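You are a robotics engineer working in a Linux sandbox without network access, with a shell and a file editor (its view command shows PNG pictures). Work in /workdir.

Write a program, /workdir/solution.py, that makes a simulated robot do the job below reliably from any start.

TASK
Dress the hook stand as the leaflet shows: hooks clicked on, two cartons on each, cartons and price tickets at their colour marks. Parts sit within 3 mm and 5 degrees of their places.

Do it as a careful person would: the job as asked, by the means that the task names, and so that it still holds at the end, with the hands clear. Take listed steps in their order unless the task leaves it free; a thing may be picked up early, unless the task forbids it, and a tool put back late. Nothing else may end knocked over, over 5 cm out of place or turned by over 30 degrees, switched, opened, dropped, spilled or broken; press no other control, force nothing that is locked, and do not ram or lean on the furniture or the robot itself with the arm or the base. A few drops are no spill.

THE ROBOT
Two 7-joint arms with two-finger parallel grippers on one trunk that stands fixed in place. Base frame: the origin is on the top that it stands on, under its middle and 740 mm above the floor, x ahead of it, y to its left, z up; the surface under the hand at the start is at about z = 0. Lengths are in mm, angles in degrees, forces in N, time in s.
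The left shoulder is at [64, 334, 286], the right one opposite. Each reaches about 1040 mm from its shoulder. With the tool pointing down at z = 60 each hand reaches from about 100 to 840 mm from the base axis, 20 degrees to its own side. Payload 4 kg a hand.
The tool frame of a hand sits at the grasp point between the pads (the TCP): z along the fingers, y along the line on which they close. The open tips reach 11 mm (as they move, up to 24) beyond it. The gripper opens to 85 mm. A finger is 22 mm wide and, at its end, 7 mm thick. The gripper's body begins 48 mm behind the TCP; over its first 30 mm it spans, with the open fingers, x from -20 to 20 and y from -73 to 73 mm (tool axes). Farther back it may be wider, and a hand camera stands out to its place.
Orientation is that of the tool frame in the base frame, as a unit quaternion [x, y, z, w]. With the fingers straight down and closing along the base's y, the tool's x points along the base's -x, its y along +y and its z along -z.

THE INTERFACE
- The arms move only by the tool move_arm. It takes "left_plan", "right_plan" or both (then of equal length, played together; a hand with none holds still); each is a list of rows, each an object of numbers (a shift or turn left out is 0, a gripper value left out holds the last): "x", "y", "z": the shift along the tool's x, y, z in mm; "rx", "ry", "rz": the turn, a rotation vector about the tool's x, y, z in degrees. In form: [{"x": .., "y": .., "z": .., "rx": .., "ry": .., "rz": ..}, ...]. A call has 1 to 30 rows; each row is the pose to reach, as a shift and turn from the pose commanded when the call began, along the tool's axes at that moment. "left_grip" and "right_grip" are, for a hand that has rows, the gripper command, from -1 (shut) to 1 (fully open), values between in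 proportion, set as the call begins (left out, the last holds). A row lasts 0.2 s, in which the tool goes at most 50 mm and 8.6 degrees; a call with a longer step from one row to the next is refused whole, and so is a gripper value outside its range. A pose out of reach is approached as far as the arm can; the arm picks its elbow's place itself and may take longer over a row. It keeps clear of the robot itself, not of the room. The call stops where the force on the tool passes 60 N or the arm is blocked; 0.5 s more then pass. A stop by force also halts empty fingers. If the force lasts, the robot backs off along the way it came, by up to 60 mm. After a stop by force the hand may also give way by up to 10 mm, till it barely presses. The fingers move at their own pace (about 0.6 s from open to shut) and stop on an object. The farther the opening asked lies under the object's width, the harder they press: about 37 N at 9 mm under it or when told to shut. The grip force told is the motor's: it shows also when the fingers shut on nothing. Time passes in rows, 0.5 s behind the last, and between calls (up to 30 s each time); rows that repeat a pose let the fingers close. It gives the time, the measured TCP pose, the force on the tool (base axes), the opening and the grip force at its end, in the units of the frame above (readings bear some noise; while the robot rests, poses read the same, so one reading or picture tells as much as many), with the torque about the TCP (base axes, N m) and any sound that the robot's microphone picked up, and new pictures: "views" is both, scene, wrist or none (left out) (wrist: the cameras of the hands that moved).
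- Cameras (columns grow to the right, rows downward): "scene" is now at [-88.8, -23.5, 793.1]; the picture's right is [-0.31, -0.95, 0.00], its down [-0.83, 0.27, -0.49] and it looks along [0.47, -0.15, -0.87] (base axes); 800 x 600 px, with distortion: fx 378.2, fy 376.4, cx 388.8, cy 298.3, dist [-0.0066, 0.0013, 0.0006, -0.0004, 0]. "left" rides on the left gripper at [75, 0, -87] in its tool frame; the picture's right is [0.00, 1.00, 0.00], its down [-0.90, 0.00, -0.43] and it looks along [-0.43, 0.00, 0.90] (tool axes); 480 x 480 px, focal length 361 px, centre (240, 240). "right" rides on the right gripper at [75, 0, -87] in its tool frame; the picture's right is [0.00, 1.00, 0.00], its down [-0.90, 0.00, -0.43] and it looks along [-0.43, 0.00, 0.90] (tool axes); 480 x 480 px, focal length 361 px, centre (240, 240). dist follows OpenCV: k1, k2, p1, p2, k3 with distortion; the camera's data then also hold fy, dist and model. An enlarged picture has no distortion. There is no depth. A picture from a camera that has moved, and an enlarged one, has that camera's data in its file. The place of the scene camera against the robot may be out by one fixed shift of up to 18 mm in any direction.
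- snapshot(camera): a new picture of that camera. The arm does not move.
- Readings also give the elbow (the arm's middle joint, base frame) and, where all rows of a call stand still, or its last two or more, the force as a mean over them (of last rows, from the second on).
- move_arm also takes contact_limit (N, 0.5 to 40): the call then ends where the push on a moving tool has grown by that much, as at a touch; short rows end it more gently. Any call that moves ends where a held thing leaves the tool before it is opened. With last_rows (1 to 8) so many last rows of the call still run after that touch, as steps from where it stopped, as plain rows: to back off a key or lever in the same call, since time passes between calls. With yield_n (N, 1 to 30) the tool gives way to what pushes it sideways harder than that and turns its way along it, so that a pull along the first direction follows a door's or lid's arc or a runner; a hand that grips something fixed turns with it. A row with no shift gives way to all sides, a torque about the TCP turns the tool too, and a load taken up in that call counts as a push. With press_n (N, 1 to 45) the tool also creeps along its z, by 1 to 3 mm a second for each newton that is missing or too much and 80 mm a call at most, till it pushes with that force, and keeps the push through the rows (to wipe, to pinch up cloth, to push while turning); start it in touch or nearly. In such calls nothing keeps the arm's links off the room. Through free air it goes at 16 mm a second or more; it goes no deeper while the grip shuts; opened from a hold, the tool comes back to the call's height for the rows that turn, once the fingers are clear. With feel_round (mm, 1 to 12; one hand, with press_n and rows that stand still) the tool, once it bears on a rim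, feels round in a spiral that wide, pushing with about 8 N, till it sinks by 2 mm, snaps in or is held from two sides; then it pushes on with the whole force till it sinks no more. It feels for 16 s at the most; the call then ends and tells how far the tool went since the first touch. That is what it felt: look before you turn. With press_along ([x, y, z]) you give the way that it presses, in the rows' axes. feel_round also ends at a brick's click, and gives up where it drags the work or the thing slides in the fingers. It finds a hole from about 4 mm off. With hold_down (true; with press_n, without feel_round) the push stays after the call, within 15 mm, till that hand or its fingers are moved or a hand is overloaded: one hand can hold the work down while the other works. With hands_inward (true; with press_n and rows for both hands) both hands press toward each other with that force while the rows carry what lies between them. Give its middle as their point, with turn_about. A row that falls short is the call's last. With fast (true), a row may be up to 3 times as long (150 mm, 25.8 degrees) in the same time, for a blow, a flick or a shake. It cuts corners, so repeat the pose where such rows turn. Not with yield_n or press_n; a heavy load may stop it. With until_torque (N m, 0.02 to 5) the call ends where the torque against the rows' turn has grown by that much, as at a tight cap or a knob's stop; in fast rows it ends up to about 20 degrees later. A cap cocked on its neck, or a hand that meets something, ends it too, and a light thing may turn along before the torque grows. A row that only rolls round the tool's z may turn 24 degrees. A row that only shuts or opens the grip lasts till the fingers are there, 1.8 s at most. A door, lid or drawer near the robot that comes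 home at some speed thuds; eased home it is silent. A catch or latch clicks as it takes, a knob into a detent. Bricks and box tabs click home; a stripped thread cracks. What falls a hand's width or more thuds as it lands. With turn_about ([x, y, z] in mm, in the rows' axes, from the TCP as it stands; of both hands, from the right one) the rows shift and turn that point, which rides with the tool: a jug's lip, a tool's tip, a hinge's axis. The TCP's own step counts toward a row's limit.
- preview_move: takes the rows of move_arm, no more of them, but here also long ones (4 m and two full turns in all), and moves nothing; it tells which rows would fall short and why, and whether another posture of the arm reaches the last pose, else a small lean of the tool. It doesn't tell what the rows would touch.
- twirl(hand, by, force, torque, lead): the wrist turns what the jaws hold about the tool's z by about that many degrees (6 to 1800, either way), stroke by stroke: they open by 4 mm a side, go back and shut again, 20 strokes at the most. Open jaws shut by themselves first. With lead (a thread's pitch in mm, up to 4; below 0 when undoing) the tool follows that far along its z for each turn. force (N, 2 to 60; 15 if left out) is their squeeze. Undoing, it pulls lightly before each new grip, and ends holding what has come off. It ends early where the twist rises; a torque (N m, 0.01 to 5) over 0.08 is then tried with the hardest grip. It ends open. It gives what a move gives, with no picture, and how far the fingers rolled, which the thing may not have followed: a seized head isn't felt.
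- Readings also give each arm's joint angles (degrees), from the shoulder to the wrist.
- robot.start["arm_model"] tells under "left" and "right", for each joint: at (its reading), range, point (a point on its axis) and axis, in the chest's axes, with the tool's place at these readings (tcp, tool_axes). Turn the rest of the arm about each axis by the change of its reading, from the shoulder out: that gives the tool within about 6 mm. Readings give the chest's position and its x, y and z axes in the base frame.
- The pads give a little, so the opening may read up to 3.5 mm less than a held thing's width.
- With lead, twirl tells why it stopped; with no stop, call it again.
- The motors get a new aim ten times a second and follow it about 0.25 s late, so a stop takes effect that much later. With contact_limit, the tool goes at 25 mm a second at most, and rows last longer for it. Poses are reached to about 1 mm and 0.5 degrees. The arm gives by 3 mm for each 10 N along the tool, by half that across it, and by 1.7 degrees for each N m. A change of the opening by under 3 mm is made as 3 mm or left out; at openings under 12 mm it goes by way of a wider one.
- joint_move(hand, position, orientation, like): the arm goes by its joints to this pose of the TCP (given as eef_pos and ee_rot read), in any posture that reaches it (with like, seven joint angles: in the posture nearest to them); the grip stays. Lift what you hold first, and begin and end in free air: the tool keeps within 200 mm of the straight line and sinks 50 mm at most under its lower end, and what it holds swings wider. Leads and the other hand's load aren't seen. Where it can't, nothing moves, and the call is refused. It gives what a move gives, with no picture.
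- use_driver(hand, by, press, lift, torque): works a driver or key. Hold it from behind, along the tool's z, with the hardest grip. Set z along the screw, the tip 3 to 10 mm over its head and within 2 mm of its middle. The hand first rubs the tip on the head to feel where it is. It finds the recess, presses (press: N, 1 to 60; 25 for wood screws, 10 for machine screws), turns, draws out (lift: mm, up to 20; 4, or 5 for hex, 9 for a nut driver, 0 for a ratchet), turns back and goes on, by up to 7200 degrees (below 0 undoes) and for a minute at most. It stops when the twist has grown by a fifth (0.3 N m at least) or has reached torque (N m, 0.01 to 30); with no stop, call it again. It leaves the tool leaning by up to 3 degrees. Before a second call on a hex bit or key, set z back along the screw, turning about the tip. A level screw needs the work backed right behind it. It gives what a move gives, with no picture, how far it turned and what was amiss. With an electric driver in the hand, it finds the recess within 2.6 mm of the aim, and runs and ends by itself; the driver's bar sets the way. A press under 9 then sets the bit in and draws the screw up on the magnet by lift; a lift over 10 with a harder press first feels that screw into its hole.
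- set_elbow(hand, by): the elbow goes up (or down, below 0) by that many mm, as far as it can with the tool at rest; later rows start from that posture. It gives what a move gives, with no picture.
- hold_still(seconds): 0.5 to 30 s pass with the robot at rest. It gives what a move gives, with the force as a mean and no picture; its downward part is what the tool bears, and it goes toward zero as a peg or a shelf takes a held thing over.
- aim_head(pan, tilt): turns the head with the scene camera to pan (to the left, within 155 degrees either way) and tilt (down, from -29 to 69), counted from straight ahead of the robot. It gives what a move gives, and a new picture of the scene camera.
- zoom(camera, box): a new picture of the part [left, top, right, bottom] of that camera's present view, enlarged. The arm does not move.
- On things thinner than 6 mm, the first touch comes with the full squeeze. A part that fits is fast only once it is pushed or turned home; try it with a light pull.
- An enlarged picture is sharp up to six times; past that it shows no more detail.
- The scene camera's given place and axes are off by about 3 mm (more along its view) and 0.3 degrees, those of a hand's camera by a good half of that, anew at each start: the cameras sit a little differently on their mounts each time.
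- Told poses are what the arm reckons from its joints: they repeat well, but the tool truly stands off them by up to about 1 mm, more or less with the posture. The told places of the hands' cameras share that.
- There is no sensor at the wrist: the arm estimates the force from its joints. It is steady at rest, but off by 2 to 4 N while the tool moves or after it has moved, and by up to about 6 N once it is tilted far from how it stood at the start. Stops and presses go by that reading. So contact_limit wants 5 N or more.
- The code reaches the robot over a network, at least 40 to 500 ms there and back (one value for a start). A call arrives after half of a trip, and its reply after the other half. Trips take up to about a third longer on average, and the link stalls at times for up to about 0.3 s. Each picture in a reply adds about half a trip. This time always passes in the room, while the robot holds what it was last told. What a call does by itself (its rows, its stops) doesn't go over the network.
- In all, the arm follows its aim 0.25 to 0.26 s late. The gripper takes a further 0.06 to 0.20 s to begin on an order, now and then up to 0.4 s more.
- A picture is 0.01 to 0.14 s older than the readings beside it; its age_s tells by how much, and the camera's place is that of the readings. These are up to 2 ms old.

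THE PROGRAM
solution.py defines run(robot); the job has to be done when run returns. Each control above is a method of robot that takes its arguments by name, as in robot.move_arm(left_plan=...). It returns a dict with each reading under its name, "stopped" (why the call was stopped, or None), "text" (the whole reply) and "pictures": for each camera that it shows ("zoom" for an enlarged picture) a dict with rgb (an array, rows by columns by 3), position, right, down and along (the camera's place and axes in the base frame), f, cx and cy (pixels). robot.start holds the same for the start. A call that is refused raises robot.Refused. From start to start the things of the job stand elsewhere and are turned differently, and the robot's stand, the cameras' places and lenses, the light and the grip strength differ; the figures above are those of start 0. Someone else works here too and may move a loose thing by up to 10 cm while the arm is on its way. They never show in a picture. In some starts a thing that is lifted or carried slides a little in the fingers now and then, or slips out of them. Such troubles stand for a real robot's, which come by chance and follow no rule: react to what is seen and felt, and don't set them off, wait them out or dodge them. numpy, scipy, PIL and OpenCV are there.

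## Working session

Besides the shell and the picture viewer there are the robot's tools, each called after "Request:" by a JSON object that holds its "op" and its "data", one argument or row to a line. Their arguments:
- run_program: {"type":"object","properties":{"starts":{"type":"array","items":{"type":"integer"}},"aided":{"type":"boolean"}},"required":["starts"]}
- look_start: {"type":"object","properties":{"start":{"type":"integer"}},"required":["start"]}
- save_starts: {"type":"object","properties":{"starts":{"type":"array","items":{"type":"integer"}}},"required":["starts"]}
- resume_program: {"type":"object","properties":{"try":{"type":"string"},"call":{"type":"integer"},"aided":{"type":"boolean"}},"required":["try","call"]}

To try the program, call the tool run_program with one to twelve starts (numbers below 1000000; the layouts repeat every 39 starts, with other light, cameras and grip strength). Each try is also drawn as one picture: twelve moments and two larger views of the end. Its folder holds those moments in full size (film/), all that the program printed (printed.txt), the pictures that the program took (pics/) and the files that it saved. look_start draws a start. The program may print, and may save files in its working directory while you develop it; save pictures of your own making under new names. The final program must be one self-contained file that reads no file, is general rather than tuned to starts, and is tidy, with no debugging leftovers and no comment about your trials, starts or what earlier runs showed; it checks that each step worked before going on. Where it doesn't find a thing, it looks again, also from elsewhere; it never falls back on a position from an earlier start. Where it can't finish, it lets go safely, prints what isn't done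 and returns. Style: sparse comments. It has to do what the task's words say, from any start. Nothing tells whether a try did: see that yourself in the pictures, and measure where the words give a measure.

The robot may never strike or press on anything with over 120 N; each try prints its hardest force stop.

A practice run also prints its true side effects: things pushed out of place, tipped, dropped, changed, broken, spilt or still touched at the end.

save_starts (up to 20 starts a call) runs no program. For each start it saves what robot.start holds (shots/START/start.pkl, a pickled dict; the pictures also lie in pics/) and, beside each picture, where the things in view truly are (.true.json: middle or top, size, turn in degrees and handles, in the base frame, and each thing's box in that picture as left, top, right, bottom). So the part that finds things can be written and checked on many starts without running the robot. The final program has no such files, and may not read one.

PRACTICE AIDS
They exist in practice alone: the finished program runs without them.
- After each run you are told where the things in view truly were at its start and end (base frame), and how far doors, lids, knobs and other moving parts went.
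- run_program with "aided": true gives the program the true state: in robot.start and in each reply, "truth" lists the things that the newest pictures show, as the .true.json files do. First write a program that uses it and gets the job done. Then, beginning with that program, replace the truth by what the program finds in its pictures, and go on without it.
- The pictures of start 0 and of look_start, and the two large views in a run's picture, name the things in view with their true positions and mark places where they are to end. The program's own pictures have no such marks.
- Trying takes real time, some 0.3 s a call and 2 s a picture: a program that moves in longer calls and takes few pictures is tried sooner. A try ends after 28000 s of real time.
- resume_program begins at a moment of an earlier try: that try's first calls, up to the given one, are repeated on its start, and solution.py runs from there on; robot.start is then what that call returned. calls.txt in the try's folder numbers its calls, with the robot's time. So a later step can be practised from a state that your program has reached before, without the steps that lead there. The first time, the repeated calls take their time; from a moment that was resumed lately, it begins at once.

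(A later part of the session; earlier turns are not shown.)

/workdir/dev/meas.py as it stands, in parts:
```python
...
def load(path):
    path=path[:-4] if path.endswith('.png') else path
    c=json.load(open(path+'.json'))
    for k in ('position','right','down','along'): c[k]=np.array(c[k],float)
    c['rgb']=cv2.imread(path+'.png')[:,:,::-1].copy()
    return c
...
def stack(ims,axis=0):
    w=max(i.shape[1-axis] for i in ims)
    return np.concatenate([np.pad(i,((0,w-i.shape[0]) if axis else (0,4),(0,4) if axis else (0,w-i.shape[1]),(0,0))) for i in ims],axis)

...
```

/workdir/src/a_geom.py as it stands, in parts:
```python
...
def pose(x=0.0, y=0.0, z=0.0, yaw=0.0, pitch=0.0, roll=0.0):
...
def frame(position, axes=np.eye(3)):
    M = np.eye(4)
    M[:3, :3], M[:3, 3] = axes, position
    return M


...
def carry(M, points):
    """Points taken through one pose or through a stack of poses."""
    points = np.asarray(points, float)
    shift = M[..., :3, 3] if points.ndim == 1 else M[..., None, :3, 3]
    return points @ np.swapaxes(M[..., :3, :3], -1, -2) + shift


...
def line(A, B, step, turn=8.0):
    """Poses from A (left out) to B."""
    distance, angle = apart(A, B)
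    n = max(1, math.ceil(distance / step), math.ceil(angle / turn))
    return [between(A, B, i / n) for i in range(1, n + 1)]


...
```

```bash
cd /workdir && cat dev/base.py && cat dev/meas.py && cat dev/mont.py && cat solution.py | tail -80
```

```text
import math
import numpy as np
import cv2
from scipy.spatial.transform import Rotation as Rot

DOWN = np.diag([-1.0, 1.0, -1.0])

def rz(d): return Rot.from_euler('z', d, degrees=True).as_matrix()
def ry(d): return Rot.from_euler('y', d, degrees=True).as_matrix()
def rx(d): return Rot.from_euler('x', d, degrees=True).as_matrix()
def V(*a): return np.array(a, float)

class Bot:
    def __init__(s, robot):
        s.r = robot
        s.last = robot.start
        s.cmd = {h: s.pose(h) for h in ('left', 'right')}
    def pose(s, h):
        return np.array(s.last[h + '_eef_pos'], float), Rot.from_quat(s.last[h + '_ee_rot']).as_matrix()
    def rows(s, h, way, step=45, turn=8):
        p0, R0 = s.cmd[h]
        out = []
        p, R = p0, R0
        for q, Q in way:
            q = p if q is None else np.array(q, float)
            Q = R if Q is None else Q
            rv = Rot.from_matrix(R.T @ Q).as_rotvec()
            n = max(1, math.ceil(np.linalg.norm(q - p) / step), math.ceil(np.degrees(np.linalg.norm(rv)) / turn))
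            for i in range(1, n + 1):
                out.append((p + (q - p) * i / n, R @ Rot.from_rotvec(rv * i / n).as_matrix()))
            p, R = q, Q
        return out
    def go(s, h, *way, grip=None, step=45, turn=8, show=True, **kw):
        ps = s.rows(h, way, step, turn)
        while ps:
            ch, ps = ps[:30], ps[30:]
            p0, R0 = s.cmd[h]
            plan = []
            for p, R in ch:
                d = R0.T @ (p - p0); v = Rot.from_matrix(R0.T @ R).as_rotvec(degrees=True)
                plan.append(dict(zip(('x','y','z','rx','ry','rz'), map(float, [*d, *v]))))
            a = {h + '_plan': plan}
            if grip is not None: a[h + '_grip'] = grip
            s.last = s.r.move_arm(**a, **kw)
            s.cmd[h] = ch[-1]
            if s.last['stopped']:
                s.cmd[h] = s.pose(h)
                break
        if show: s.show(h)
        return s.last
    def show(s, h):
        L = s.last
        p, R = s.pose(h)
        print(h, 't', L['clock'], L[h+'_eef_pos'], 'err', np.round(p - s.cmd[h][0], 1), np.round(Rot.from_matrix(R @ s.cmd[h][1].T).as_rotvec(degrees=True), 1), 'F', L[h+'_force'], 'gap', L[h+'_finger_gap'], 'J', np.round(L[h+'_joint angles']).astype(int), 'stop', (L['stopped'] or '')[:90], [l for l in L['text'].split('\n') if l.startswith('heard')])
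    def jm(s, h, p, R, like=None):
        a = dict(hand=h, position=[float(x) for x in p], orientation=[float(x) for x in Rot.from_matrix(R).as_quat()])
        if like is not None: a['like'] = [float(x) for x in like]
        s.last = s.r.joint_move(**a)
        s.cmd[h] = (np.array(p, float), R)
        s.show(h)

CAM = V(75, 0, -87)
CAM_R = np.array([[0, 1, 0], [-0.9023, 0, -0.4311], [-0.4311, 0, 0.9023]]).T

def view_pose(target, dist, yaw, pitch):
    """Tool pose whose camera looks at target; pitch 0 is straight down, picture-down is along yaw."""
    R = rz(yaw) @ ry(25.54 - pitch) @ DOWN
    c = np.array(target, float) - dist * (R @ CAM_R[:, 2])
    return c - R @ CAM, R

def zoom_at(robot, h, pic, P, half):
    d = np.array(P, float) - pic['position']
    u = pic['cx'] + pic['f'] * (d @ pic['right']) / (d @ pic['along'])
    v = pic['cy'] + pic['f'] * (d @ pic['down']) / (d @ pic['along'])
    r = half * pic['f'] / (d @ pic['along'])
    u, v = np.clip([u, v], r, 480 - r)
    return robot.zoom(camera=h, box=[int(u - r), int(v - r), int(u - r) + int(2 * r), int(v - r) + int(2 * r)])['pictures']['zoom']

def T(p,R):
    M=np.eye(4);M[:3,:3]=R;M[:3,3]=p;return M
def pr(M): return M[:3,3],M[:3,:3]
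def up(M,z,x=0): M=M.copy();M[2,3]+=z;M[0,3]+=x;return M
def g(mm): return mm/42.5-1
def grasp(tip,lean,reach):
    R=ry(lean)@rz(180)@DOWN
    return T(np.array(tip,float)-reach*R[:,2],R)
def servo(b,h,M,**kw):
    b.cmd[h]=b.pose(h)
    return b.go(h,pr(M),**kw)
import json,cv2,numpy as np
def load(path):
    path=path[:-4] if path.endswith('.png') else path
    c=json.load(open(path+'.json'))
    for k in ('position','right','down','along'): c[k]=np.array(c[k],float)
    c['rgb']=cv2.imread(path+'.png')[:,:,::-1].copy()
    return c
def proj(c,P):
    d=np.asarray(P,float)-c['position']
    z=d@c['along']
    return np.stack([c['cx']+c['f']*(d@c['right'])/z,c['cy']+c.get('fy',c['f'])*(d@c['down'])/z],-1)
def ortho(c,O,A,B,ar,br,k=8,grid=10,gain=1.0):
    a=np.arange(ar[0],ar[1],1/k); b=np.arange(br[1],br[0],-1/k)
    P=np.asarray(O,float)+a[None,:,None]*np.asarray(A,float)+b[:,None,None]*np.asarray(B,float)
    uv=(proj(c,P)-0.5).astype(np.float32)
    im=cv2.remap(c['rgb'][:,:,::-1],uv[...,0],uv[...,1],cv2.INTER_CUBIC)
    im=np.clip(im*float(gain),0,255).astype(np.uint8)
    o=im.copy()
    for x in range(int(np.ceil(ar[0]/grid))*grid,int(ar[1]),grid):
        u=int(round((x-ar[0])*k)); cv2.line(o,(u,0),(u,im.shape[0]),(0,255,255),1); cv2.putText(im,str(x),(u+2,12),0,0.4,(0,0,255),1);cv2.putText(o,str(x),(u+2,12),0,0.4,(0,0,255),1)
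    for y in range(int(np.ceil(br[0]/grid))*grid,int(br[1]),grid):
        v=int(round((br[1]-y)*k)); cv2.line(o,(0,v),(im.shape[1],v),(0,255,255),1); cv2.putText(im,str(y),(2,v-2),0,0.4,(0,0,255),1);cv2.putText(o,str(y),(2,v-2),0,0.4,(0,0,255),1)
    return cv2.addWeighted(im,0.65,o,0.35,0)
def stack(ims,axis=0):
    w=max(i.shape[1-axis] for i in ims)
    return np.concatenate([np.pad(i,((0,w-i.shape[0]) if axis else (0,4),(0,4) if axis else (0,w-i.shape[1]),(0,0))) for i in ims],axis)

from scipy.spatial.transform import Rotation as Rot
from scipy.optimize import least_squares
from scipy.ndimage import map_coordinates
def corrected(c,x):
    c=dict(c); M=np.stack([c['right'],c['down'],c['along']],1)
    c['position']=c['position']+M@x[:3]; M=M@Rot.from_rotvec(x[3:6],degrees=True).as_matrix()
    c['right'],c['down'],c['along']=M.T
    return c
def calib(pics,S,free=False,verbose=True):
    P=[];T=[]
    for y in (-129,-43,43,129):
        for s in np.linspace(-24,24,13):
            P+= [(84,y+s,0),(100,y+s,0)];T+=[(0,1,0),(0,-1,0)]
        for s in np.linspace(-5,5,5):
            P+= [(92+s,y-27,0),(92+s,y+27,0)];T+=[(-1,0,0),(1,0,0)]
    P=np.array(P,float);T=np.array(T,float)
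    x=np.zeros(10)
    W=lambda x,P:(P@Rot.from_euler('z',x[9],degrees=True).as_matrix().T)+S+x[6:9]
    for reach in (6,3,1.5,1):
        obs=[]
        for c in pics:
            cc=corrected(c,x);uv=proj(cc,W(x,P));t=proj(cc,W(x,P+T))-uv;k=np.linalg.norm(t,axis=1).mean();t/=np.linalg.norm(t,axis=1,keepdims=True);n=np.stack([-t[:,1],t[:,0]],1)
            im=c['rgb'].astype(float);g=cv2.GaussianBlur(im.max(2)-im.min(2),(0,0),.8)
            g2=cv2.GaussianBlur(im.mean(2),(0,0),.8)
            o=np.arange(-reach*k-1,reach*k+1,.1);q=uv[:,None]+o[None,:,None]*n[:,None]-.5
            v=map_coordinates(g if reach>2 else g2,[q[...,1],q[...,0]],order=3);dv=v[:,10:]-v[:,:-10]
            sg=np.sign(np.median((v[:,-1]-v[:,0]))) ; dv*=sg
            j=dv.argmax(1);ok=(dv.max(1)>5)&(uv.min(1)>8)&(uv.max(1)<472)&(j>0)&(j<dv.shape[1]-1)
            obs.append((ok,n,uv+o[j+5][:,None]*n))
        def res(x):
            r=[((proj(corrected(c,x),W(x,P))-q)*n).sum(1)[ok]/(1.5) for c,(ok,n,q) in zip(pics,obs)]
            return np.concatenate(r+[x[:3]/2,x[3:6]/.2,x[6:]/(np.array([30,30,5,3]) if free else np.array([.4,.4,2,.1]))])
        s=least_squares(res,x,loss='soft_l1');x=s.x
        if verbose: print(np.round(x,2),np.std(s.fun)*1.5,[o[0].sum() for o in obs])
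    return x
import sys,cv2,numpy as np,glob
# usage: mont.py out cols size [rot] files...
out,cols,size=sys.argv[1],int(sys.argv[2]),int(sys.argv[3])
fs=sys.argv[4:]
rot=fs[0]=='rot'
if rot: fs=fs[1:]
ims=[]
for f in fs:
    im=cv2.imread(f)
    if rot: im=im[::-1,::-1]
    k=size/max(im.shape[:2])
    im=cv2.resize(im,None,fx=k,fy=k,interpolation=cv2.INTER_AREA if k<1 else cv2.INTER_CUBIC)
    c=np.zeros((size,size,3),np.uint8); c[:im.shape[0],:im.shape[1]]=im[:size,:size]
    cv2.putText(c,f.split('/')[-1][:-4],(3,12),0,0.45,(255,0,255),1)
    ims.append(c)
while len(ims)%cols: ims.append(np.zeros_like(ims[0]))
cv2.imwrite(out,np.vstack([np.hstack(ims[i:i+cols]) for i in range(0,len(ims),cols)]))
    """Tool pose whose camera looks at target; pitch 0 is straight down, picture-down is along yaw."""
    R = rz(yaw) @ ry(25.54 - pitch) @ DOWN
    c = np.array(target, float) - dist * (R @ CAM_R[:, 2])
    return c - R @ CAM, R

def zoom_at(robot, h, pic, P, half):
    d = np.array(P, float) - pic['position']
    u = pic['cx'] + pic['f'] * (d @ pic['right']) / (d @ pic['along'])
    v = pic['cy'] + pic['f'] * (d @ pic['down']) / (d @ pic['along'])
    r = half * pic['f'] / (d @ pic['along'])
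    u, v = np.clip([u, v], r, 480 - r)
    return robot.zoom(camera=h, box=[int(u - r), int(v - r), int(u - r) + int(2 * r), int(v - r) + int(2 * r)])['pictures']['zoom']

def T(p,R):
    M=np.eye(4);M[:3,:3]=R;M[:3,3]=p;return M
def pr(M): return M[:3,3],M[:3,:3]
def up(M,z,x=0): M=M.copy();M[2,3]+=z;M[0,3]+=x;return M
def g(mm): return mm/42.5-1
def grasp(tip,lean,reach):
    R=ry(lean)@rz(180)@DOWN
    return T(np.array(tip,float)-reach*R[:,2],R)
def servo(b,h,M,**kw):
    b.cmd[h]=b.pose(h)
    return b.go(h,pr(M),**kw)
def run(robot):
    b=Bot(robot);h='right'
    p,R=view_pose(V(265,-200,175),330,-105,68)
    b.go('left',(V(400,150,400),None))
    b.jm('left',p,R)
    pic=robot.snapshot(camera='left')['pictures']['left']
    b.go(h,(V(330,-500,350),rz(90)@DOWN))
    # face grip
    X=T(V(413,-535,0.6)+rz(0)@V(-42,0,0),rz(0)@ry(5))
    G=T(V(0,0,10+24),rz(270)@DOWN)
    b.go(h,(V(400,-400,350),rz(180)@DOWN),pr(up(X@G,250)),pr(up(X@G,60)),grip=g(30))
    servo(b,h,X@G,step=15,contact_limit=10)
    b.go(h,pr(X@G),grip=-1)
    b.go(h,pr(up(X@G,200)),views='wrist')
    Y=T(V(255,-300-43,150),np.eye(3))
    b.go(h,pr(up(Y@G,60)),pr(up(Y@G,30)))
    servo(b,h,up(Y@G,28))
    zoom_at(robot,'left',pic,V(265,-343,180),45)
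    for z in (24,22,20,18,16,14,12,9,6,3,0,-3,-6,-9):
        r=b.go(h,pr(up(Y@G,z)),step=3)
        print('   height',round(r['right_eef_pos'][2]-(Y@G)[2,3],1))
        if 'heard' in r['text']: break
    zoom_at(robot,'left',pic,V(265,-343,170),45)
    b.go(h,pr(up(Y@G,0)))
    b.go(h,(None,None),grip=g(30))
    b.go(h,pr(up(Y@G,100)))
    # side grip
    X=T(V(365,-65,0.6)+rz(7)@V(-42,0,0),rz(7)@ry(5))
    G=grasp((0,0,20.5),20,23.7)
    b.go('left',(p+V(0,150,50),None))
    b.go(h,(V(380,-250,300),rz(180)@DOWN),pr(up(X@G,230)),pr(up(X@G,60)),grip=g(45))
    servo(b,h,X@G,step=15,contact_limit=10)
    b.go(h,pr(X@G),grip=-1)
    b.go(h,pr(up(X@G,200)))
    Y=T(V(255,-300+43,150),np.eye(3))
    b.go(h,pr(up(Y@G,60)),pr(up(Y@G,30)))
    servo(b,h,up(Y@G,28))
    pic=b.go('left',(p,None),views='wrist')['pictures']['left']
    zoom_at(robot,'left',pic,V(265,-257,180),45)
    for z in (24,22,20,18,16,14,12):
        r=b.go(h,pr(up(Y@G,z)),step=3)
        print('   height',round(r['right_eef_pos'][2]-(Y@G)[2,3],1))
    zoom_at(robot,'left',pic,V(265,-257,175),45)
    b.go(h,(None,None),(None,None),grip=g(42))
    b.go(h,pr(up(Y@G,45)))
    zoom_at(robot,'left',pic,V(265,-257,175),45)
    b.go(h,(None,None),grip=-1)
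    P=Y@grasp((-10.3-2,0,28+3.8),20,24.2)
    servo(b,h,up(P,18))
    for z in (14,12,10,8,6,4,2,0,-2,-4,-6,-8,-10):
        r=b.go(h,pr(up(P,z)),step=2)
        print('   height',round(r['right_eef_pos'][2]-P[2,3],1))
        if 'heard' in r['text']: break
    zoom_at(robot,'left',pic,V(265,-257,175),45)
    b.go(h,pr(up(P,60)))
    zoom_at(robot,'left',pic,V(265,-257,175),45)
```

View /workdir/start0/pics/000_scene.png

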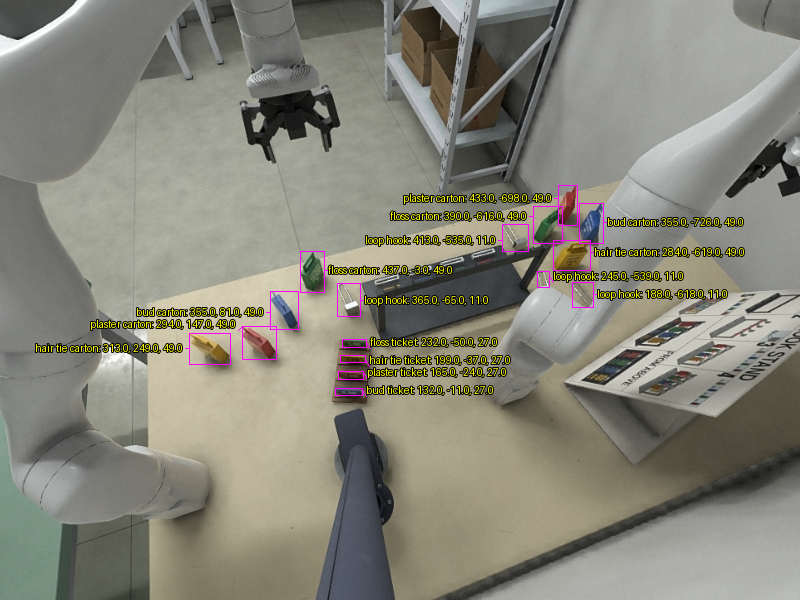

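```bash
cd /workdir && for d in runs/*; do echo $d; ls $d/pics | grep png | tr '\n' ' '; echo; done; ls shots/0 shots/0/pics; python3 -c "
import pickle
s=pickle.load(open('shots/0/start.pkl','rb'))
print(s.keys())
for k,p in s['pictures'].items(): print(k,{a:(b if a!='rgb' else b.shape) for a,b in p.items()})
"; python3 -c "
import json
t=json.load(open('/workdir/shots/0/pics/000_scene.true.json'))
print(json.dumps(t)[:3000])
"
```

```text
runs/002_start1
000_left.png 000_right.png 000_scene.png 
runs/003_start0
000_left.png 000_right.png 000_scene.png 001_zoom.png 002_zoom.png 003_zoom.png 004_scene.png 005_zoom.png 006_zoom.png 
runs/005_start0
000_left.png 000_right.png 000_scene.png 004_right.png 005_zoom.png 006_zoom.png 007_zoom.png 008_zoom.png 009_zoom.png 
runs/006_start0
000_left.png 000_right.png 000_scene.png 004_zoom.png 005_zoom.png 006_zoom.png 007_right.png 008_zoom.png 009_zoom.png 010_zoom.png 011_zoom.png 
runs/007_start0
000_left.png 000_right.png 000_scene.png 005_right.png 006_zoom.png 008_right.png 010_zoom.png 011_zoom.png 012_right.png 013_zoom.png 014_zoom.png 015_right.png 016_zoom.png 017_zoom.png 020_right.png 021_zoom.png 022_zoom.png 023_right.png 024_zoom.png 025_zoom.png 028_right.png 029_zoom.png 030_zoom.png 031_right.png 032_zoom.png 033_zoom.png 
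runs/008_start0
000_left.png 000_right.png 000_scene.png 005_right.png 008_right.png 009_right.png 011_right.png 013_right.png 027_right.png 027_scene.png 029_right.png 032_right.png 033_right.png 035_right.png 039_right.png 039_scene.png 041_right.png 044_right.png 045_right.png 047_right.png 049_right.png 049_scene.png 
runs/009_start0
000_left.png 000_right.png 000_scene.png 007_left.png 008_zoom.png 010_left.png 011_zoom.png 013_left.png 014_zoom.png 016_left.png 017_zoom.png 020_left.png 021_zoom.png 023_left.png 024_zoom.png 
runs/010_start0
000_left.png 000_right.png 000_scene.png 004_left.png 010_right.png 014_zoom.png 030_zoom.png 044_left.png 045_zoom.png 054_zoom.png 058_zoom.png 073_zoom.png 075_zoom.png 
shots/0:
pics
start.pkl

shots/0/pics:
000_left.json
000_left.png
000_left.true.json
000_right.json
000_right.png
000_right.true.json
000_scene.json
000_scene.png
000_scene.true.json
dict_keys(['stopped', 'text', 'clock', 'left_eef_pos', 'left_ee_rot', 'left_force', 'left_torque', 'left_finger_gap', 'left_finger_force', 'left_joint angles', 'left_elbow', 'right_eef_pos', 'right_ee_rot', 'right_force', 'right_torque', 'right_finger_gap', 'right_finger_force', 'right_joint angles', 'right_elbow', 'chest position', 'chest axes', 'head pan, tilt', 'pictures', 'arm_model'])
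scene {'position': array([-88.8, -23.5, 793.1]), 'right': array([-0.3122, -0.95  ,  0.    ]), 'down': array([-0.8265,  0.2716, -0.4931]), 'along': array([ 0.4685, -0.154 , -0.87  ]), 'f': 378.2, 'cx': 388.8, 'cy': 298.3, 'fy': 376.4, 'dist': array([-0.0066,  0.0013,  0.0006, -0.0004,  0.    ]), 'model': 'radial', 'age_s': 0.033, 'rgb': (600, 800, 3)}
right {'position': array([ 135. , -782.5,  351.6]), 'right': array([-7.e-04,  1.e+00, -4.e-04]), 'down': array([9.022e-01, 8.000e-04, 4.314e-01]), 'along': array([ 4.314e-01, -1.000e-04, -9.022e-01]), 'f': 361.4, 'cx': 240.0, 'cy': 240.0, 'age_s': 0.025, 'rgb': (480, 480, 3)}
left {'position': array([382.5, -43.2, 455.9]), 'right': array([-9.e-04,  1.e+00, -1.e-04]), 'down': array([9.023e-01, 9.000e-04, 4.311e-01]), 'along': array([ 4.311e-01,  4.000e-04, -9.023e-01]), 'f': 361.4, 'cx': 240.0, 'cy': 240.0, 'age_s': 0.039, 'rgb': (480, 480, 3)}
{"time_s": 0.0, "things": [{"name": "plaster carton", "centre": [433.0, -698.0, 49.0], "size": [54.0, 22.0, 97.0], "yaw": -33.0, "tilt": 0, "foot_top_z": [0.0, 97.0], "box": [558, 185, 577, 225]}, {"name": "plaster carton", "centre": [294.0, 147.0, 49.0], "size": [54.0, 22.0, 97.0], "yaw": -141.0, "tilt": 0, "foot_top_z": [0.0, 97.0], "box": [242, 326, 276, 359]}, {"name": "plaster ticket", "centre": [165.0, -24.0, 27.0], "size": [50.0, 3.0, 38.0], "yaw": 69.0, "tilt": 0, "foot_top_z": [8.0, 46.0], "box": [338, 371, 363, 379]}, {"name": "floss carton", "centre": [437.0, -3.0, 49.0], "size": [54.0, 22.0, 97.0], "yaw": 138.0, "tilt": 0, "foot_top_z": [0.0, 97.0], "box": [300, 251, 324, 292]}, {"name": "floss carton", "centre": [390.0, -616.0, 49.0], "size": [54.0, 22.0, 97.0], "yaw": -67.0, "tilt": 0, "foot_top_z": [0.0, 97.0], "box": [533, 206, 562, 243]}, {"name": "floss ticket", "centre":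 [232.0, -50.0, 27.0], "size": [50.0, 3.0, 38.0], "yaw": 69.0, "tilt": 0, "foot_top_z": [8.0, 46.0], "box": [342, 339, 366, 347]}, {"name": "bud carton", "centre": [355.0, -726.0, 49.0], "size": [54.0, 22.0, 97.0], "yaw": 159.0, "tilt": 0, "foot_top_z": [0.0, 97.0], "box": [579, 203, 603, 243]}, {"name": "bud carton", "centre": [355.0, 81.0, 49.0], "size": [54.0, 22.0, 97.0], "yaw": -159.0, "tilt": 0, "foot_top_z": [0.0, 97.0], "box": [270, 291, 298, 329]}, {"name": "bud ticket", "centre": [132.0, -11.0, 27.0], "size": [50.0, 3.0, 38.0], "yaw": 69.0, "tilt": 0, "foot_top_z": [8.0, 46.0], "box": [335, 388, 362, 395]}, {"name": "hair tie carton", "centre": [313.0, 249.0, 49.0], "size": [54.0, 22.0, 97.0], "yaw": 47.0, "tilt": 0, "foot_top_z": [0.0, 97.0], "box": [189, 333, 230, 364]}, {"name": "hair tie carton", "centre": [284.0, -619.0, 49.0], "size": [54.0, 22.0, 97.0], "yaw": 81.0, "tilt": 0, "foot_top_z": [0.0, 97.0], "box": [553, 240, 590, 270]}, {"name": "hair tie ticket", "centre": [199.0, -37.0, 27.0], "size": [50.0, 3.0, 38.0], "yaw": 69.0, "tilt": 0, "foot_top_z": [8.0, 46.0], "box": [340, 355, 365, 362]}, {"name": "loop hook", "centre": [413.0, -535.0, 11.0], "size": [30.0, 92.0, 28.0], "yaw": 90.0, "tilt": 5, "foot_top_z": [-7.0, 29.0], "box": [502, 224, 528, 251]}, {"name": "loop hook", "centre": [245.0, -539.0, 11.0], "size": [30.0, 92.0, 28.0], "yaw": 75.0, "tilt": 5, "foot_top_z": [-7.0, 29.0], "box": [537, 271, 549, 287]}, {"name": "loop hook", "centre": [188.0, -618.0, 11.0], "size": [30.0, 92.0, 28.0], "yaw": 97.0, "tilt": 5, "foot_top_z": [-7.0, 29.0], "box": [572, 282, 593, 307]}, {"name": "loop hook", "centre": [365.0, -65.0, 11.0], "size": [30.0, 92.0, 28.0], "yaw": 97.0, "tilt": 5, "foot_top_z": [-7.0, 29.0], "box": [337, 283, 360, 316]}]}
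```

```bash
cd /workdir && python3 dev/mont.py /tmp/m.png 4 480 rot runs/008_start0/pics/{005,008,009,013,029,032,033,035,041,044,047,049}_right.png
```

```text
(no output)
```

View /tmp/m.png

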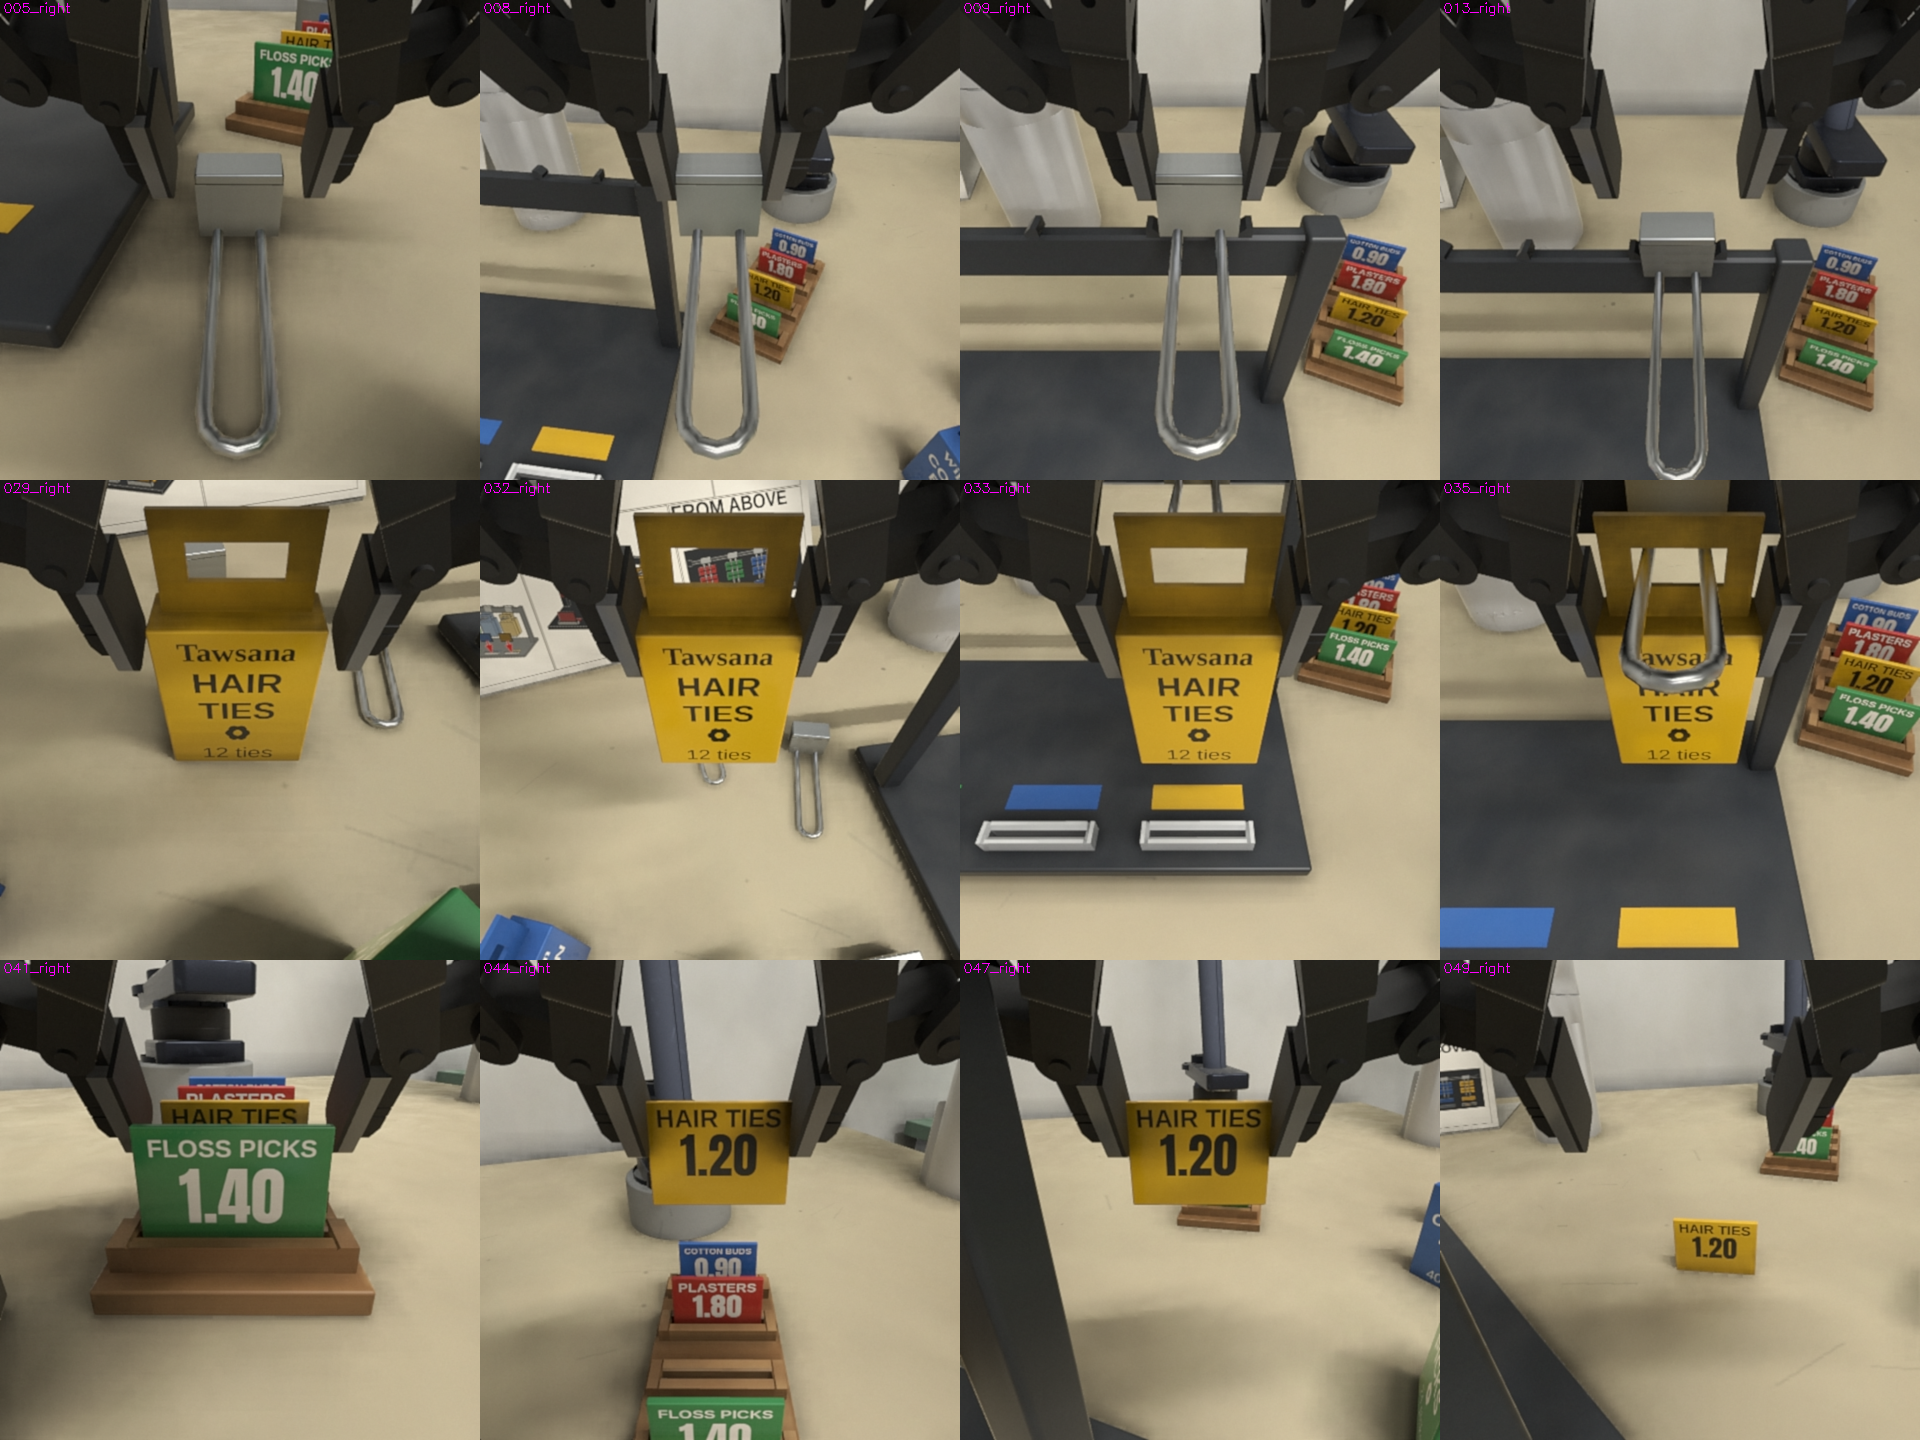

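```bash
cd /workdir && cat > dev/lib.py <<'EOF'
"""Loads the program's parts into one namespace, and saved pictures / truth."""
import glob, json, pickle, sys, os
import numpy as np, cv2
def source():
    return '\n\n'.join(open(f).read() for f in sorted(glob.glob('/workdir/src/*.py')))
for _f in sorted(glob.glob('/workdir/src/*.py')):
    exec(compile(open(_f).read(), _f, 'exec'), globals())
def picture(path):
    path = path[:-4] if path.endswith('.png') else path
    c = json.load(open(path + '.json'))
    for k in ('position', 'right', 'down', 'along'): c[k] = np.array(c[k], float)
    c['rgb'] = cv2.imread(path + '.png')[:, :, ::-1].copy()
    return c
def start(n): return pickle.load(open(f'/workdir/shots/{n}/start.pkl', 'rb'))
NAMES = {'plaster': 'red', 'floss': 'green', 'bud': 'blue', 'hair tie': 'yellow'}
def truth_pose(t):
    c = t['centre']
    if 'hook' in t['name'] and 'stand' not in t['name']:
        return 'hook', 'metal', pose(c[0], c[1], 0.6, t['yaw'] - 90) @ pose(-40, 0, 0, pitch=5)
    for k in ('carton', 'ticket'):
        if t['name'].endswith(k):
            return k, NAMES[t['name'][:-len(k) - 1]], pose(c[0], c[1], t['foot_top_z'][0], t['yaw'] - 90)
    if 'stand' in t['name']:
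        return 'stand', 'dark', pose(c[0], c[1], 0, t['yaw'] - 90) @ pose(-50)
    return t['name'], None, pose(*c, t['yaw'])
def truth(n):
    seen = {}
    for f in glob.glob(f'/workdir/shots/{n}/pics/*.true.json'):
        for t in json.load(open(f))['things']: seen[(t['name'], tuple(t['centre']))] = t
    return [truth_pose(t) for t in seen.values()]
EOF
cat > /tmp/t.py <<'EOF'
import sys; sys.path.insert(0,'/workdir/dev')
from lib import *
for n in range(26):
    s=start(n); p=s['pictures']
    T=truth(n)
    print(n,[ (p[k].get('model'),round(p[k]['f']),None if p[k].get('dist') is None else np.round(p[k]['dist'],3).tolist()) for k in ('scene','left')], s['head pan, tilt'], len(T), [ (k,np.round(X[:2,3]).tolist()) for k,c,X in T if k not in('hook','carton','ticket')], np.round(s['left_eef_pos']), np.round(s['right_eef_pos']))
EOF
python3 /tmp/t.py; cat runs/008_start0/calls.txt | head -8; ls runs/008_start0
```

```text
0 [('radial', 378, [-0.007, 0.001, 0.001, -0.0, 0.0]), (None, 361, None)] [-18.2, 60.5] 16 [] [458. -44. 369.] [ 210. -781.  265.]
1 [('radial', 385, [-0.007, 0.001, 0.001, -0.0, 0.0]), (None, 361, None)] [-23.4, 61.3] 16 [('stand', [255.0, -300.0])] [458. -41. 369.] [ 351. -532.  354.]
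2 [('radial', 379, [-0.007, 0.001, 0.001, -0.0, 0.0]), (None, 361, None)] [-20.6, 68.8] 16 [('stand', [205.0, -250.0])] [542. -34. 296.] [ 384. -497.  316.]
3 [('radial', 382, [-0.007, 0.001, 0.001, -0.0, 0.0]), (None, 361, None)] [-19.3, 59.9] 16 [('stand', [305.0, -300.0])] [458. -41. 369.] [ 404. -498.  318.]
4 [('radial', 324, [-0.007, 0.001, 0.001, -0.0, 0.0]), (None, 361, None)] [-29.7, 68.8] 16 [] [460. -23. 369.] [ 408. -632.  274.]
5 [('radial', 338, [-0.007, 0.001, 0.001, -0.0, 0.0]), (None, 361, None)] [-27.6, 68.2] 15 [('stand', [255.0, -300.0])] [457. -50. 362.] [ 365. -510.  337.]
6 [('radial', 354, [-0.007, 0.001, 0.001, -0.0, 0.0]), (None, 361, None)] [-19.9, 61.7] 16 [('stand', [305.0, -250.0])] [457. -53. 369.] [ 457. -576.  307.]
7 [('radial', 338, [-0.007, 0.001, 0.001, -0.0, 0.0]), (None, 361, None)] [-31.6, 60.9] 16 [('stand', [305.0, -250.0])] [542. -35. 291.] [ 439. -618.  298.]
8 [('radial', 407, [-0.007, 0.001, 0.001, -0.0, 0.0]), (None, 361, None)] [-21.0, 60.0] 16 [] [452. -86. 321.] [ 460. -596.  292.]
9 [('radial', 399, [-0.007, 0.001, 0.001, -0.0, 0.0]), (None, 361, None)] [-21.2, 60.3] 16 [('stand', [305.0, -250.0])] [459. -28. 365.] [ 376. -502.  337.]
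10 [('radial', 401, [-0.007, 0.001, 0.001, -0.0, 0.0]), (None, 361, None)] [-36.0, 61.0] 15 [] [458. -44. 369.] [ 429. -637.  263.]
11 [('radial', 330, [-0.007, 0.001, 0.001, -0.0, 0.0]), (None, 361, None)] [-19.1, 65.0] 16 [('stand', [205.0, -200.0])] [454. -70. 369.] [ 364. -521.  368.]
12 [('radial', 398, [-0.007, 0.001, 0.001, -0.0, 0.0]), (None, 361, None)] [-30.9, 66.2] 16 [('stand', [155.0, -300.0])] [460.  -6. 369.] [ 387. -494.  367.]
13 [('radial', 340, [-0.007, 0.001, 0.001, -0.0, 0.0]), (None, 361, None)] [-19.4, 67.3] 16 [] [453. -80. 353.] [ 378. -390.  312.]
14 [('radial', 358, [-0.007, 0.001, 0.001, -0.0, 0.0]), (None, 361, None)] [-23.2, 60.8] 15 [('stand', [305.0, -250.0])] [453. -81. 369.] [ 391. -476.  292.]
15 [('radial', 407, [-0.007, 0.001, 0.001, -0.0, 0.0]), (None, 361, None)] [-21.3, 62.7] 14 [('stand', [205.0, -250.0])] [455. -69. 369.] [ 365. -460.  355.]
16 [('radial', 368, [-0.007, 0.001, 0.001, -0.0, 0.0]), (None, 361, None)] [-16.0, 64.8] 16 [] [456. -58. 369.] [ 432. -442.  292.]
17 [('radial', 404, [-0.007, 0.001, 0.001, -0.0, 0.0]), (None, 361, None)] [-22.3, 65.5] 16 [] [460.  -5. 369.] [ 172. -661.  320.]
18 [('radial', 380, [-0.007, 0.001, 0.001, -0.0, 0.0]), (None, 361, None)] [-13.8, 61.5] 16 [('stand', [305.0, -200.0])] [543.   9. 285.] [ 439. -448.  366.]
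19 [('radial', 406, [-0.007, 0.001, 0.001, -0.0, 0.0]), (None, 361, None)] [19.0, 65.2] 16 [] [ 62. 677. 351.] [451.  90. 310.]
20 [('radial', 380, [-0.007, 0.001, 0.001, -0.0, 0.0]), (None, 361, None)] [-35.3, 60.2] 15 [] [542. -45. 286.] [ 402. -590.  359.]
21 [('radial', 423, [-0.007, 0.001, 0.001, -0.0, 0.0]), (None, 361, None)] [-23.4, 61.9] 15 [('stand', [205.0, -250.0])] [459. -25. 370.] [ 363. -511.  354.]
22 [('radial', 312, [-0.007, 0.001, 0.001, -0.0, 0.0]), (None, 361, None)] [-15.4, 61.1] 16 [] [459. -28. 369.] [ 435. -524.  335.]
23 [('radial', 370, [-0.007, 0.001, 0.001, -0.0, 0.0]), (None, 361, None)] [-22.1, 61.1] 16 [('stand', [305.0, -250.0])] [459. -25. 369.] [ 408. -513.  312.]
24 [('radial', 330, [-0.007, 0.001, 0.001, -0.0, 0.0]), (None, 361, None)] [-34.6, 57.4] 16 [('stand', [3.0, -695.0])] [460.  -3. 370.] [ 411. -630.  308.]
25 [('radial', 321, [-0.007, 0.001, 0.001, -0.0, 0.0]), (None, 361, None)] [-21.8, 59.8] 16 [] [459. -27. 369.] [ 355. -517.  348.]
1 4.4 s move_arm
2 9.8 s move_arm
3 12.3 s move_arm
4 15.3 s move_arm
5 17.0 s move_arm
6 18.8 s move_arm
7 20.3 s move_arm
8 21.9 s move_arm
calls.txt
film
film.png
pics
printed.txt
solution.py
```

```bash
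cd /workdir && sed -i "s/if 'stand' in t\['name'\]:/if 'hook stand' in t['name']:/" dev/lib.py && cat > /tmp/t.py <<'EOF'
import sys; sys.path.insert(0,'/workdir/dev')
from lib import *
pts={}
for n in range(26):
    s=start(n)
    for cam in ('scene','left','right'):
        p=s['pictures'][cam]
        im=cv2.GaussianBlur(p['rgb'].astype(np.float32),(0,0),0.8)+4
        C=frame(p['position'],np.stack([p['right'],p['down'],p['along']],1))
        h,w=im.shape[:2]
        uu,vv=np.meshgrid(np.arange(w)+.5,np.arange(h)+.5)
        d=np.stack([(uu-p['cx'])/p['f'],(vv-p['cy'])/p['f'],uu*0+1],-1)@C[:3,:3].T
        P=C[:3,3]-d*(C[2,3]/d[...,2])[...,None]
        near=(d[...,2]<0)&(P[...,0]>-50)&(P[...,0]<400)&(abs(P[...,1])<750)
        L=np.log(im); u=L[...,0]-L[...,1]; v=L[...,2]-L[...,1]
        sel=near&(im.mean(2)>50)
        if sel.sum()<5000: continue
        H,a,b=np.histogram2d(u[sel],v[sel],bins=100,range=[[-1,1],[-1,1]])
        H=cv2.GaussianBlur(H,(0,0),1)
        i,j=np.unravel_index(H.argmax(),H.shape); u0,v0=a[i]+.01,b[j]+.01
        t=sel&(np.hypot(u-u0,v-v0)<.05)
        u0,v0=np.median(u[t]),np.median(v[t]); lum=np.percentile(L[...,1][t],70)
        if cam=='scene': print(n,cam,np.round([u0,v0,np.exp(lum)],2),round(t.sum()/sel.sum(),2), np.round(np.percentile(np.hypot(u-u0,v-v0)[sel&(np.hypot(u-u0,v-v0)<.12)],[50,90,97]),3),end=' ')
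        else: print(cam,np.round([u0,v0,np.exp(lum)],2),round(t.sum()/sel.sum(),2),end=' ')
        if v0>-0.12: continue
        for k,c,X in truth(n):
            if k=='carton': q=[(x,y,z) for x in (-6,0,6) for y in (-20,0,20) for z in (15,35,60)]
            elif k=='hook': q=[(x,y,z) for x in (-3,3) for y in (-8,0,8) for z in (12,24)]
            elif k=='ticket': q=[(0,y,z) for y in (-15,0,15) for z in (-6,)];c='rack'
            else: continue
            q=carry(inv(C)@X,q); x=(q[:,0]/q[:,2]*p['f']+p['cx']).astype(int); y=(q[:,1]/q[:,2]*p.get('fy',p['f'])+p['cy']).astype(int)
            ok=(x>=0)&(x<w)&(y>=0)&(y<h)&(q[:,2]>0)
            pts.setdefault(c,[]).extend(zip((u-u0)[y[ok],x[ok]],(v-v0)[y[ok],x[ok]],(L[...,1]-lum)[y[ok],x[ok]]))
        k=np.flatnonzero(sel.ravel())[::400]
        pts.setdefault('all',[]).extend(zip((u-u0).ravel()[k],(v-v0).ravel()[k],(L[...,1]-lum).ravel()[k]))
    print()
img=np.full((1000,1000,3),255,np.uint8)
col=dict(all=(200,200,200),red=(0,0,255),green=(0,160,0),blue=(255,0,0),yellow=(0,200,230),metal=(0,0,0),rack=(200,0,200))
for g in np.arange(-2,2.1,.5):
    cv2.line(img,(int(500+g*240),0),(int(500+g*240),999),(220,220,220));cv2.line(img,(0,int(500-g*240)),(999,int(500-g*240)),(220,220,220))
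for c in col:
    for u,v,l in pts[c]: cv2.circle(img,(int(500+u*240),int(500-v*240)),1,col[c],-1)
cv2.imwrite('/tmp/m.png',img)
EOF
python3 /tmp/t.py
```

```text
0 scene [ 4.0000e-02 -1.5000e-01  1.8306e+02] 0.48 [0.02  0.098 0.111] left [ 5.0000e-02 -1.6000e-01  1.7857e+02] 0.56 right [ 7.0000e-02 -1.8000e-01  1.7917e+02] 0.84 
1 scene [ 8.0000e-02 -2.3000e-01  1.6246e+02] 0.51 [0.024 0.103 0.114] left [ 6.0000e-02 -1.9000e-01  1.5453e+02] 0.62 right [ 5.0000e-02 -1.9000e-01  1.6888e+02] 0.53 
2 scene [ 6.0000e-02 -1.9000e-01  1.8203e+02] 0.47 [0.027 0.097 0.112] right [ 1.3000e-01 -2.3000e-01  1.7462e+02] 0.64 
3 scene [ 3.0000e-02 -1.2000e-01  1.6954e+02] 0.51 [0.023 0.098 0.111] left [ 6.0000e-02 -1.4000e-01  1.6577e+02] 0.6 right [ 7.0000e-02 -1.8000e-01  1.6244e+02] 0.41 
4 scene [ 6.0000e-02 -2.2000e-01  1.8609e+02] 0.48 [0.026 0.087 0.111] left [ 9.0000e-02 -2.3000e-01  1.7296e+02] 1.0 right [ 5.0000e-02 -2.2000e-01  1.5276e+02] 0.86 
5 scene [ 7.0000e-02 -1.8000e-01  1.8276e+02] 0.44 [0.024 0.099 0.113] left [ 5.0000e-02 -1.8000e-01  1.5544e+02] 0.64 right [ 5.0000e-02 -1.9000e-01  1.8578e+02] 0.48 
6 scene [ 5.000e-02 -1.900e-01  1.716e+02] 0.52 [0.023 0.098 0.111] left [ 4.0000e-02 -1.6000e-01  1.6288e+02] 0.45 right [ 5.0000e-02 -1.6000e-01  1.3847e+02] 0.73 
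7 scene [ 6.0000e-02 -1.5000e-01  1.5005e+02] 0.56 [0.02  0.097 0.111] right [ 3.0000e-02 -1.4000e-01  1.7946e+02] 0.76 
8 scene [ 9.0000e-02 -1.7000e-01  1.4716e+02] 0.6 [0.024 0.098 0.114] left [ 8.0000e-02 -1.8000e-01  1.5034e+02] 0.51 right [ 9.0000e-02 -2.1000e-01  1.5883e+02] 0.67 
9 scene [ 9.0000e-02 -2.2000e-01  1.4786e+02] 0.58 [0.023 0.097 0.113] left [ 1.2000e-01 -2.2000e-01  1.3837e+02] 0.59 right [ 8.0000e-02 -2.0000e-01  1.6108e+02] 0.61 
10 scene [ 1.0000e-01 -1.9000e-01  1.6717e+02] 0.63 [0.022 0.085 0.103] left [ 1.0000e-01 -2.4000e-01  1.4168e+02] 0.94 right [ 5.0000e-02 -2.1000e-01  1.4473e+02] 0.93 
11 scene [ 6.0000e-02 -1.8000e-01  1.2784e+02] 0.53 [0.024 0.092 0.11 ] left [ 5.0000e-02 -1.9000e-01  1.4866e+02] 0.83 right [ 6.0000e-02 -1.9000e-01  1.5777e+02] 0.7 
12 scene [ 7.0000e-02 -1.2000e-01  1.8194e+02] 0.54 [0.019 0.094 0.111] left [ 1.0000e-01 -1.6000e-01  1.7613e+02] 0.91 right [ 3.0000e-02 -7.0000e-02  1.7546e+02] 0.77 
13 scene [ 9.0000e-02 -2.0000e-01  1.6336e+02] 0.49 [0.023 0.094 0.11 ] left [1.000e-02 0.000e+00 7.018e+01] 0.48 right [-2.000e-02  1.000e-02  8.246e+01] 0.48 
14 scene [ 1.3000e-01 -2.6000e-01  1.6418e+02] 0.52 [0.027 0.096 0.113] left [ 1.3000e-01 -2.6000e-01  1.6756e+02] 0.43 right [ 1.5000e-01 -2.9000e-01  1.6866e+02] 0.56 
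15 scene [ 8.0000e-02 -2.0000e-01  1.4896e+02] 0.57 [0.025 0.098 0.112] left [  0.17  -0.26 155.21] 0.83 right [ 1.0000e-01 -2.1000e-01  1.5922e+02] 0.58 
16 scene [ 5.000e-02 -1.500e-01  1.857e+02] 0.52 [0.024 0.088 0.11 ] left [ 7.0000e-02 -1.0000e-01  1.6853e+02] 0.85 right [ 8.0000e-02 -1.4000e-01  1.5256e+02] 0.72 
17 scene [ 3.0000e-02 -1.7000e-01  1.5727e+02] 0.56 [0.022 0.093 0.11 ] left [ 5.0000e-02 -1.7000e-01  1.7605e+02] 0.64 right [ 6.0000e-02 -1.8000e-01  1.2118e+02] 0.83 
18 scene [ 1.0000e-01 -2.4000e-01  1.6514e+02] 0.52 [0.019 0.095 0.113] right [ 7.000e-02 -2.400e-01  1.381e+02] 0.54 
19 scene [ 1.1000e-01 -2.5000e-01  1.4967e+02] 0.52 [0.019 0.058 0.105] left [ 6.0000e-02 -2.1000e-01  1.5012e+02] 0.84 right [ 1.0000e-01 -2.6000e-01  1.5703e+02] 0.99 
20 scene [  0.21  -0.33 152.01] 0.6 [0.025 0.091 0.109] right [ 1.2000e-01 -2.7000e-01  1.5852e+02] 0.71 
21 scene [ 1.0000e-01 -2.0000e-01  1.4424e+02] 0.6 [0.022 0.091 0.109] left [ 7.0000e-02 -1.7000e-01  1.5891e+02] 0.79 right [  0.14  -0.22 129.1 ] 0.67 
22 scene [ 7.0000e-02 -2.1000e-01  1.9236e+02] 0.47 [0.021 0.093 0.111] left [ 6.0000e-02 -2.0000e-01  1.7827e+02] 0.46 right [ 8.000e-02 -2.300e-01  1.922e+02] 0.6 
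23 scene [ 3.0000e-02 -1.3000e-01  1.4989e+02] 0.54 [0.021 0.1   0.113] left [ 4.0000e-02 -1.4000e-01  1.4374e+02] 0.56 right [ 2.0000e-02 -1.6000e-01  1.4882e+02] 0.63 
24 scene [ 1.1000e-01 -1.7000e-01  1.5862e+02] 0.6 [0.024 0.094 0.111] left [ 1.0000e-01 -1.8000e-01  1.7837e+02] 0.53 right [ 1.1000e-01 -1.9000e-01  1.5067e+02] 0.81 
25 scene [ 1.0000e-01 -1.7000e-01  1.7978e+02] 0.48 [0.022 0.096 0.112] left [ 9.0000e-02 -1.5000e-01  1.7244e+02] 0.54 right [ 4.0000e-02 -1.7000e-01  1.4749e+02] 0.69 
```

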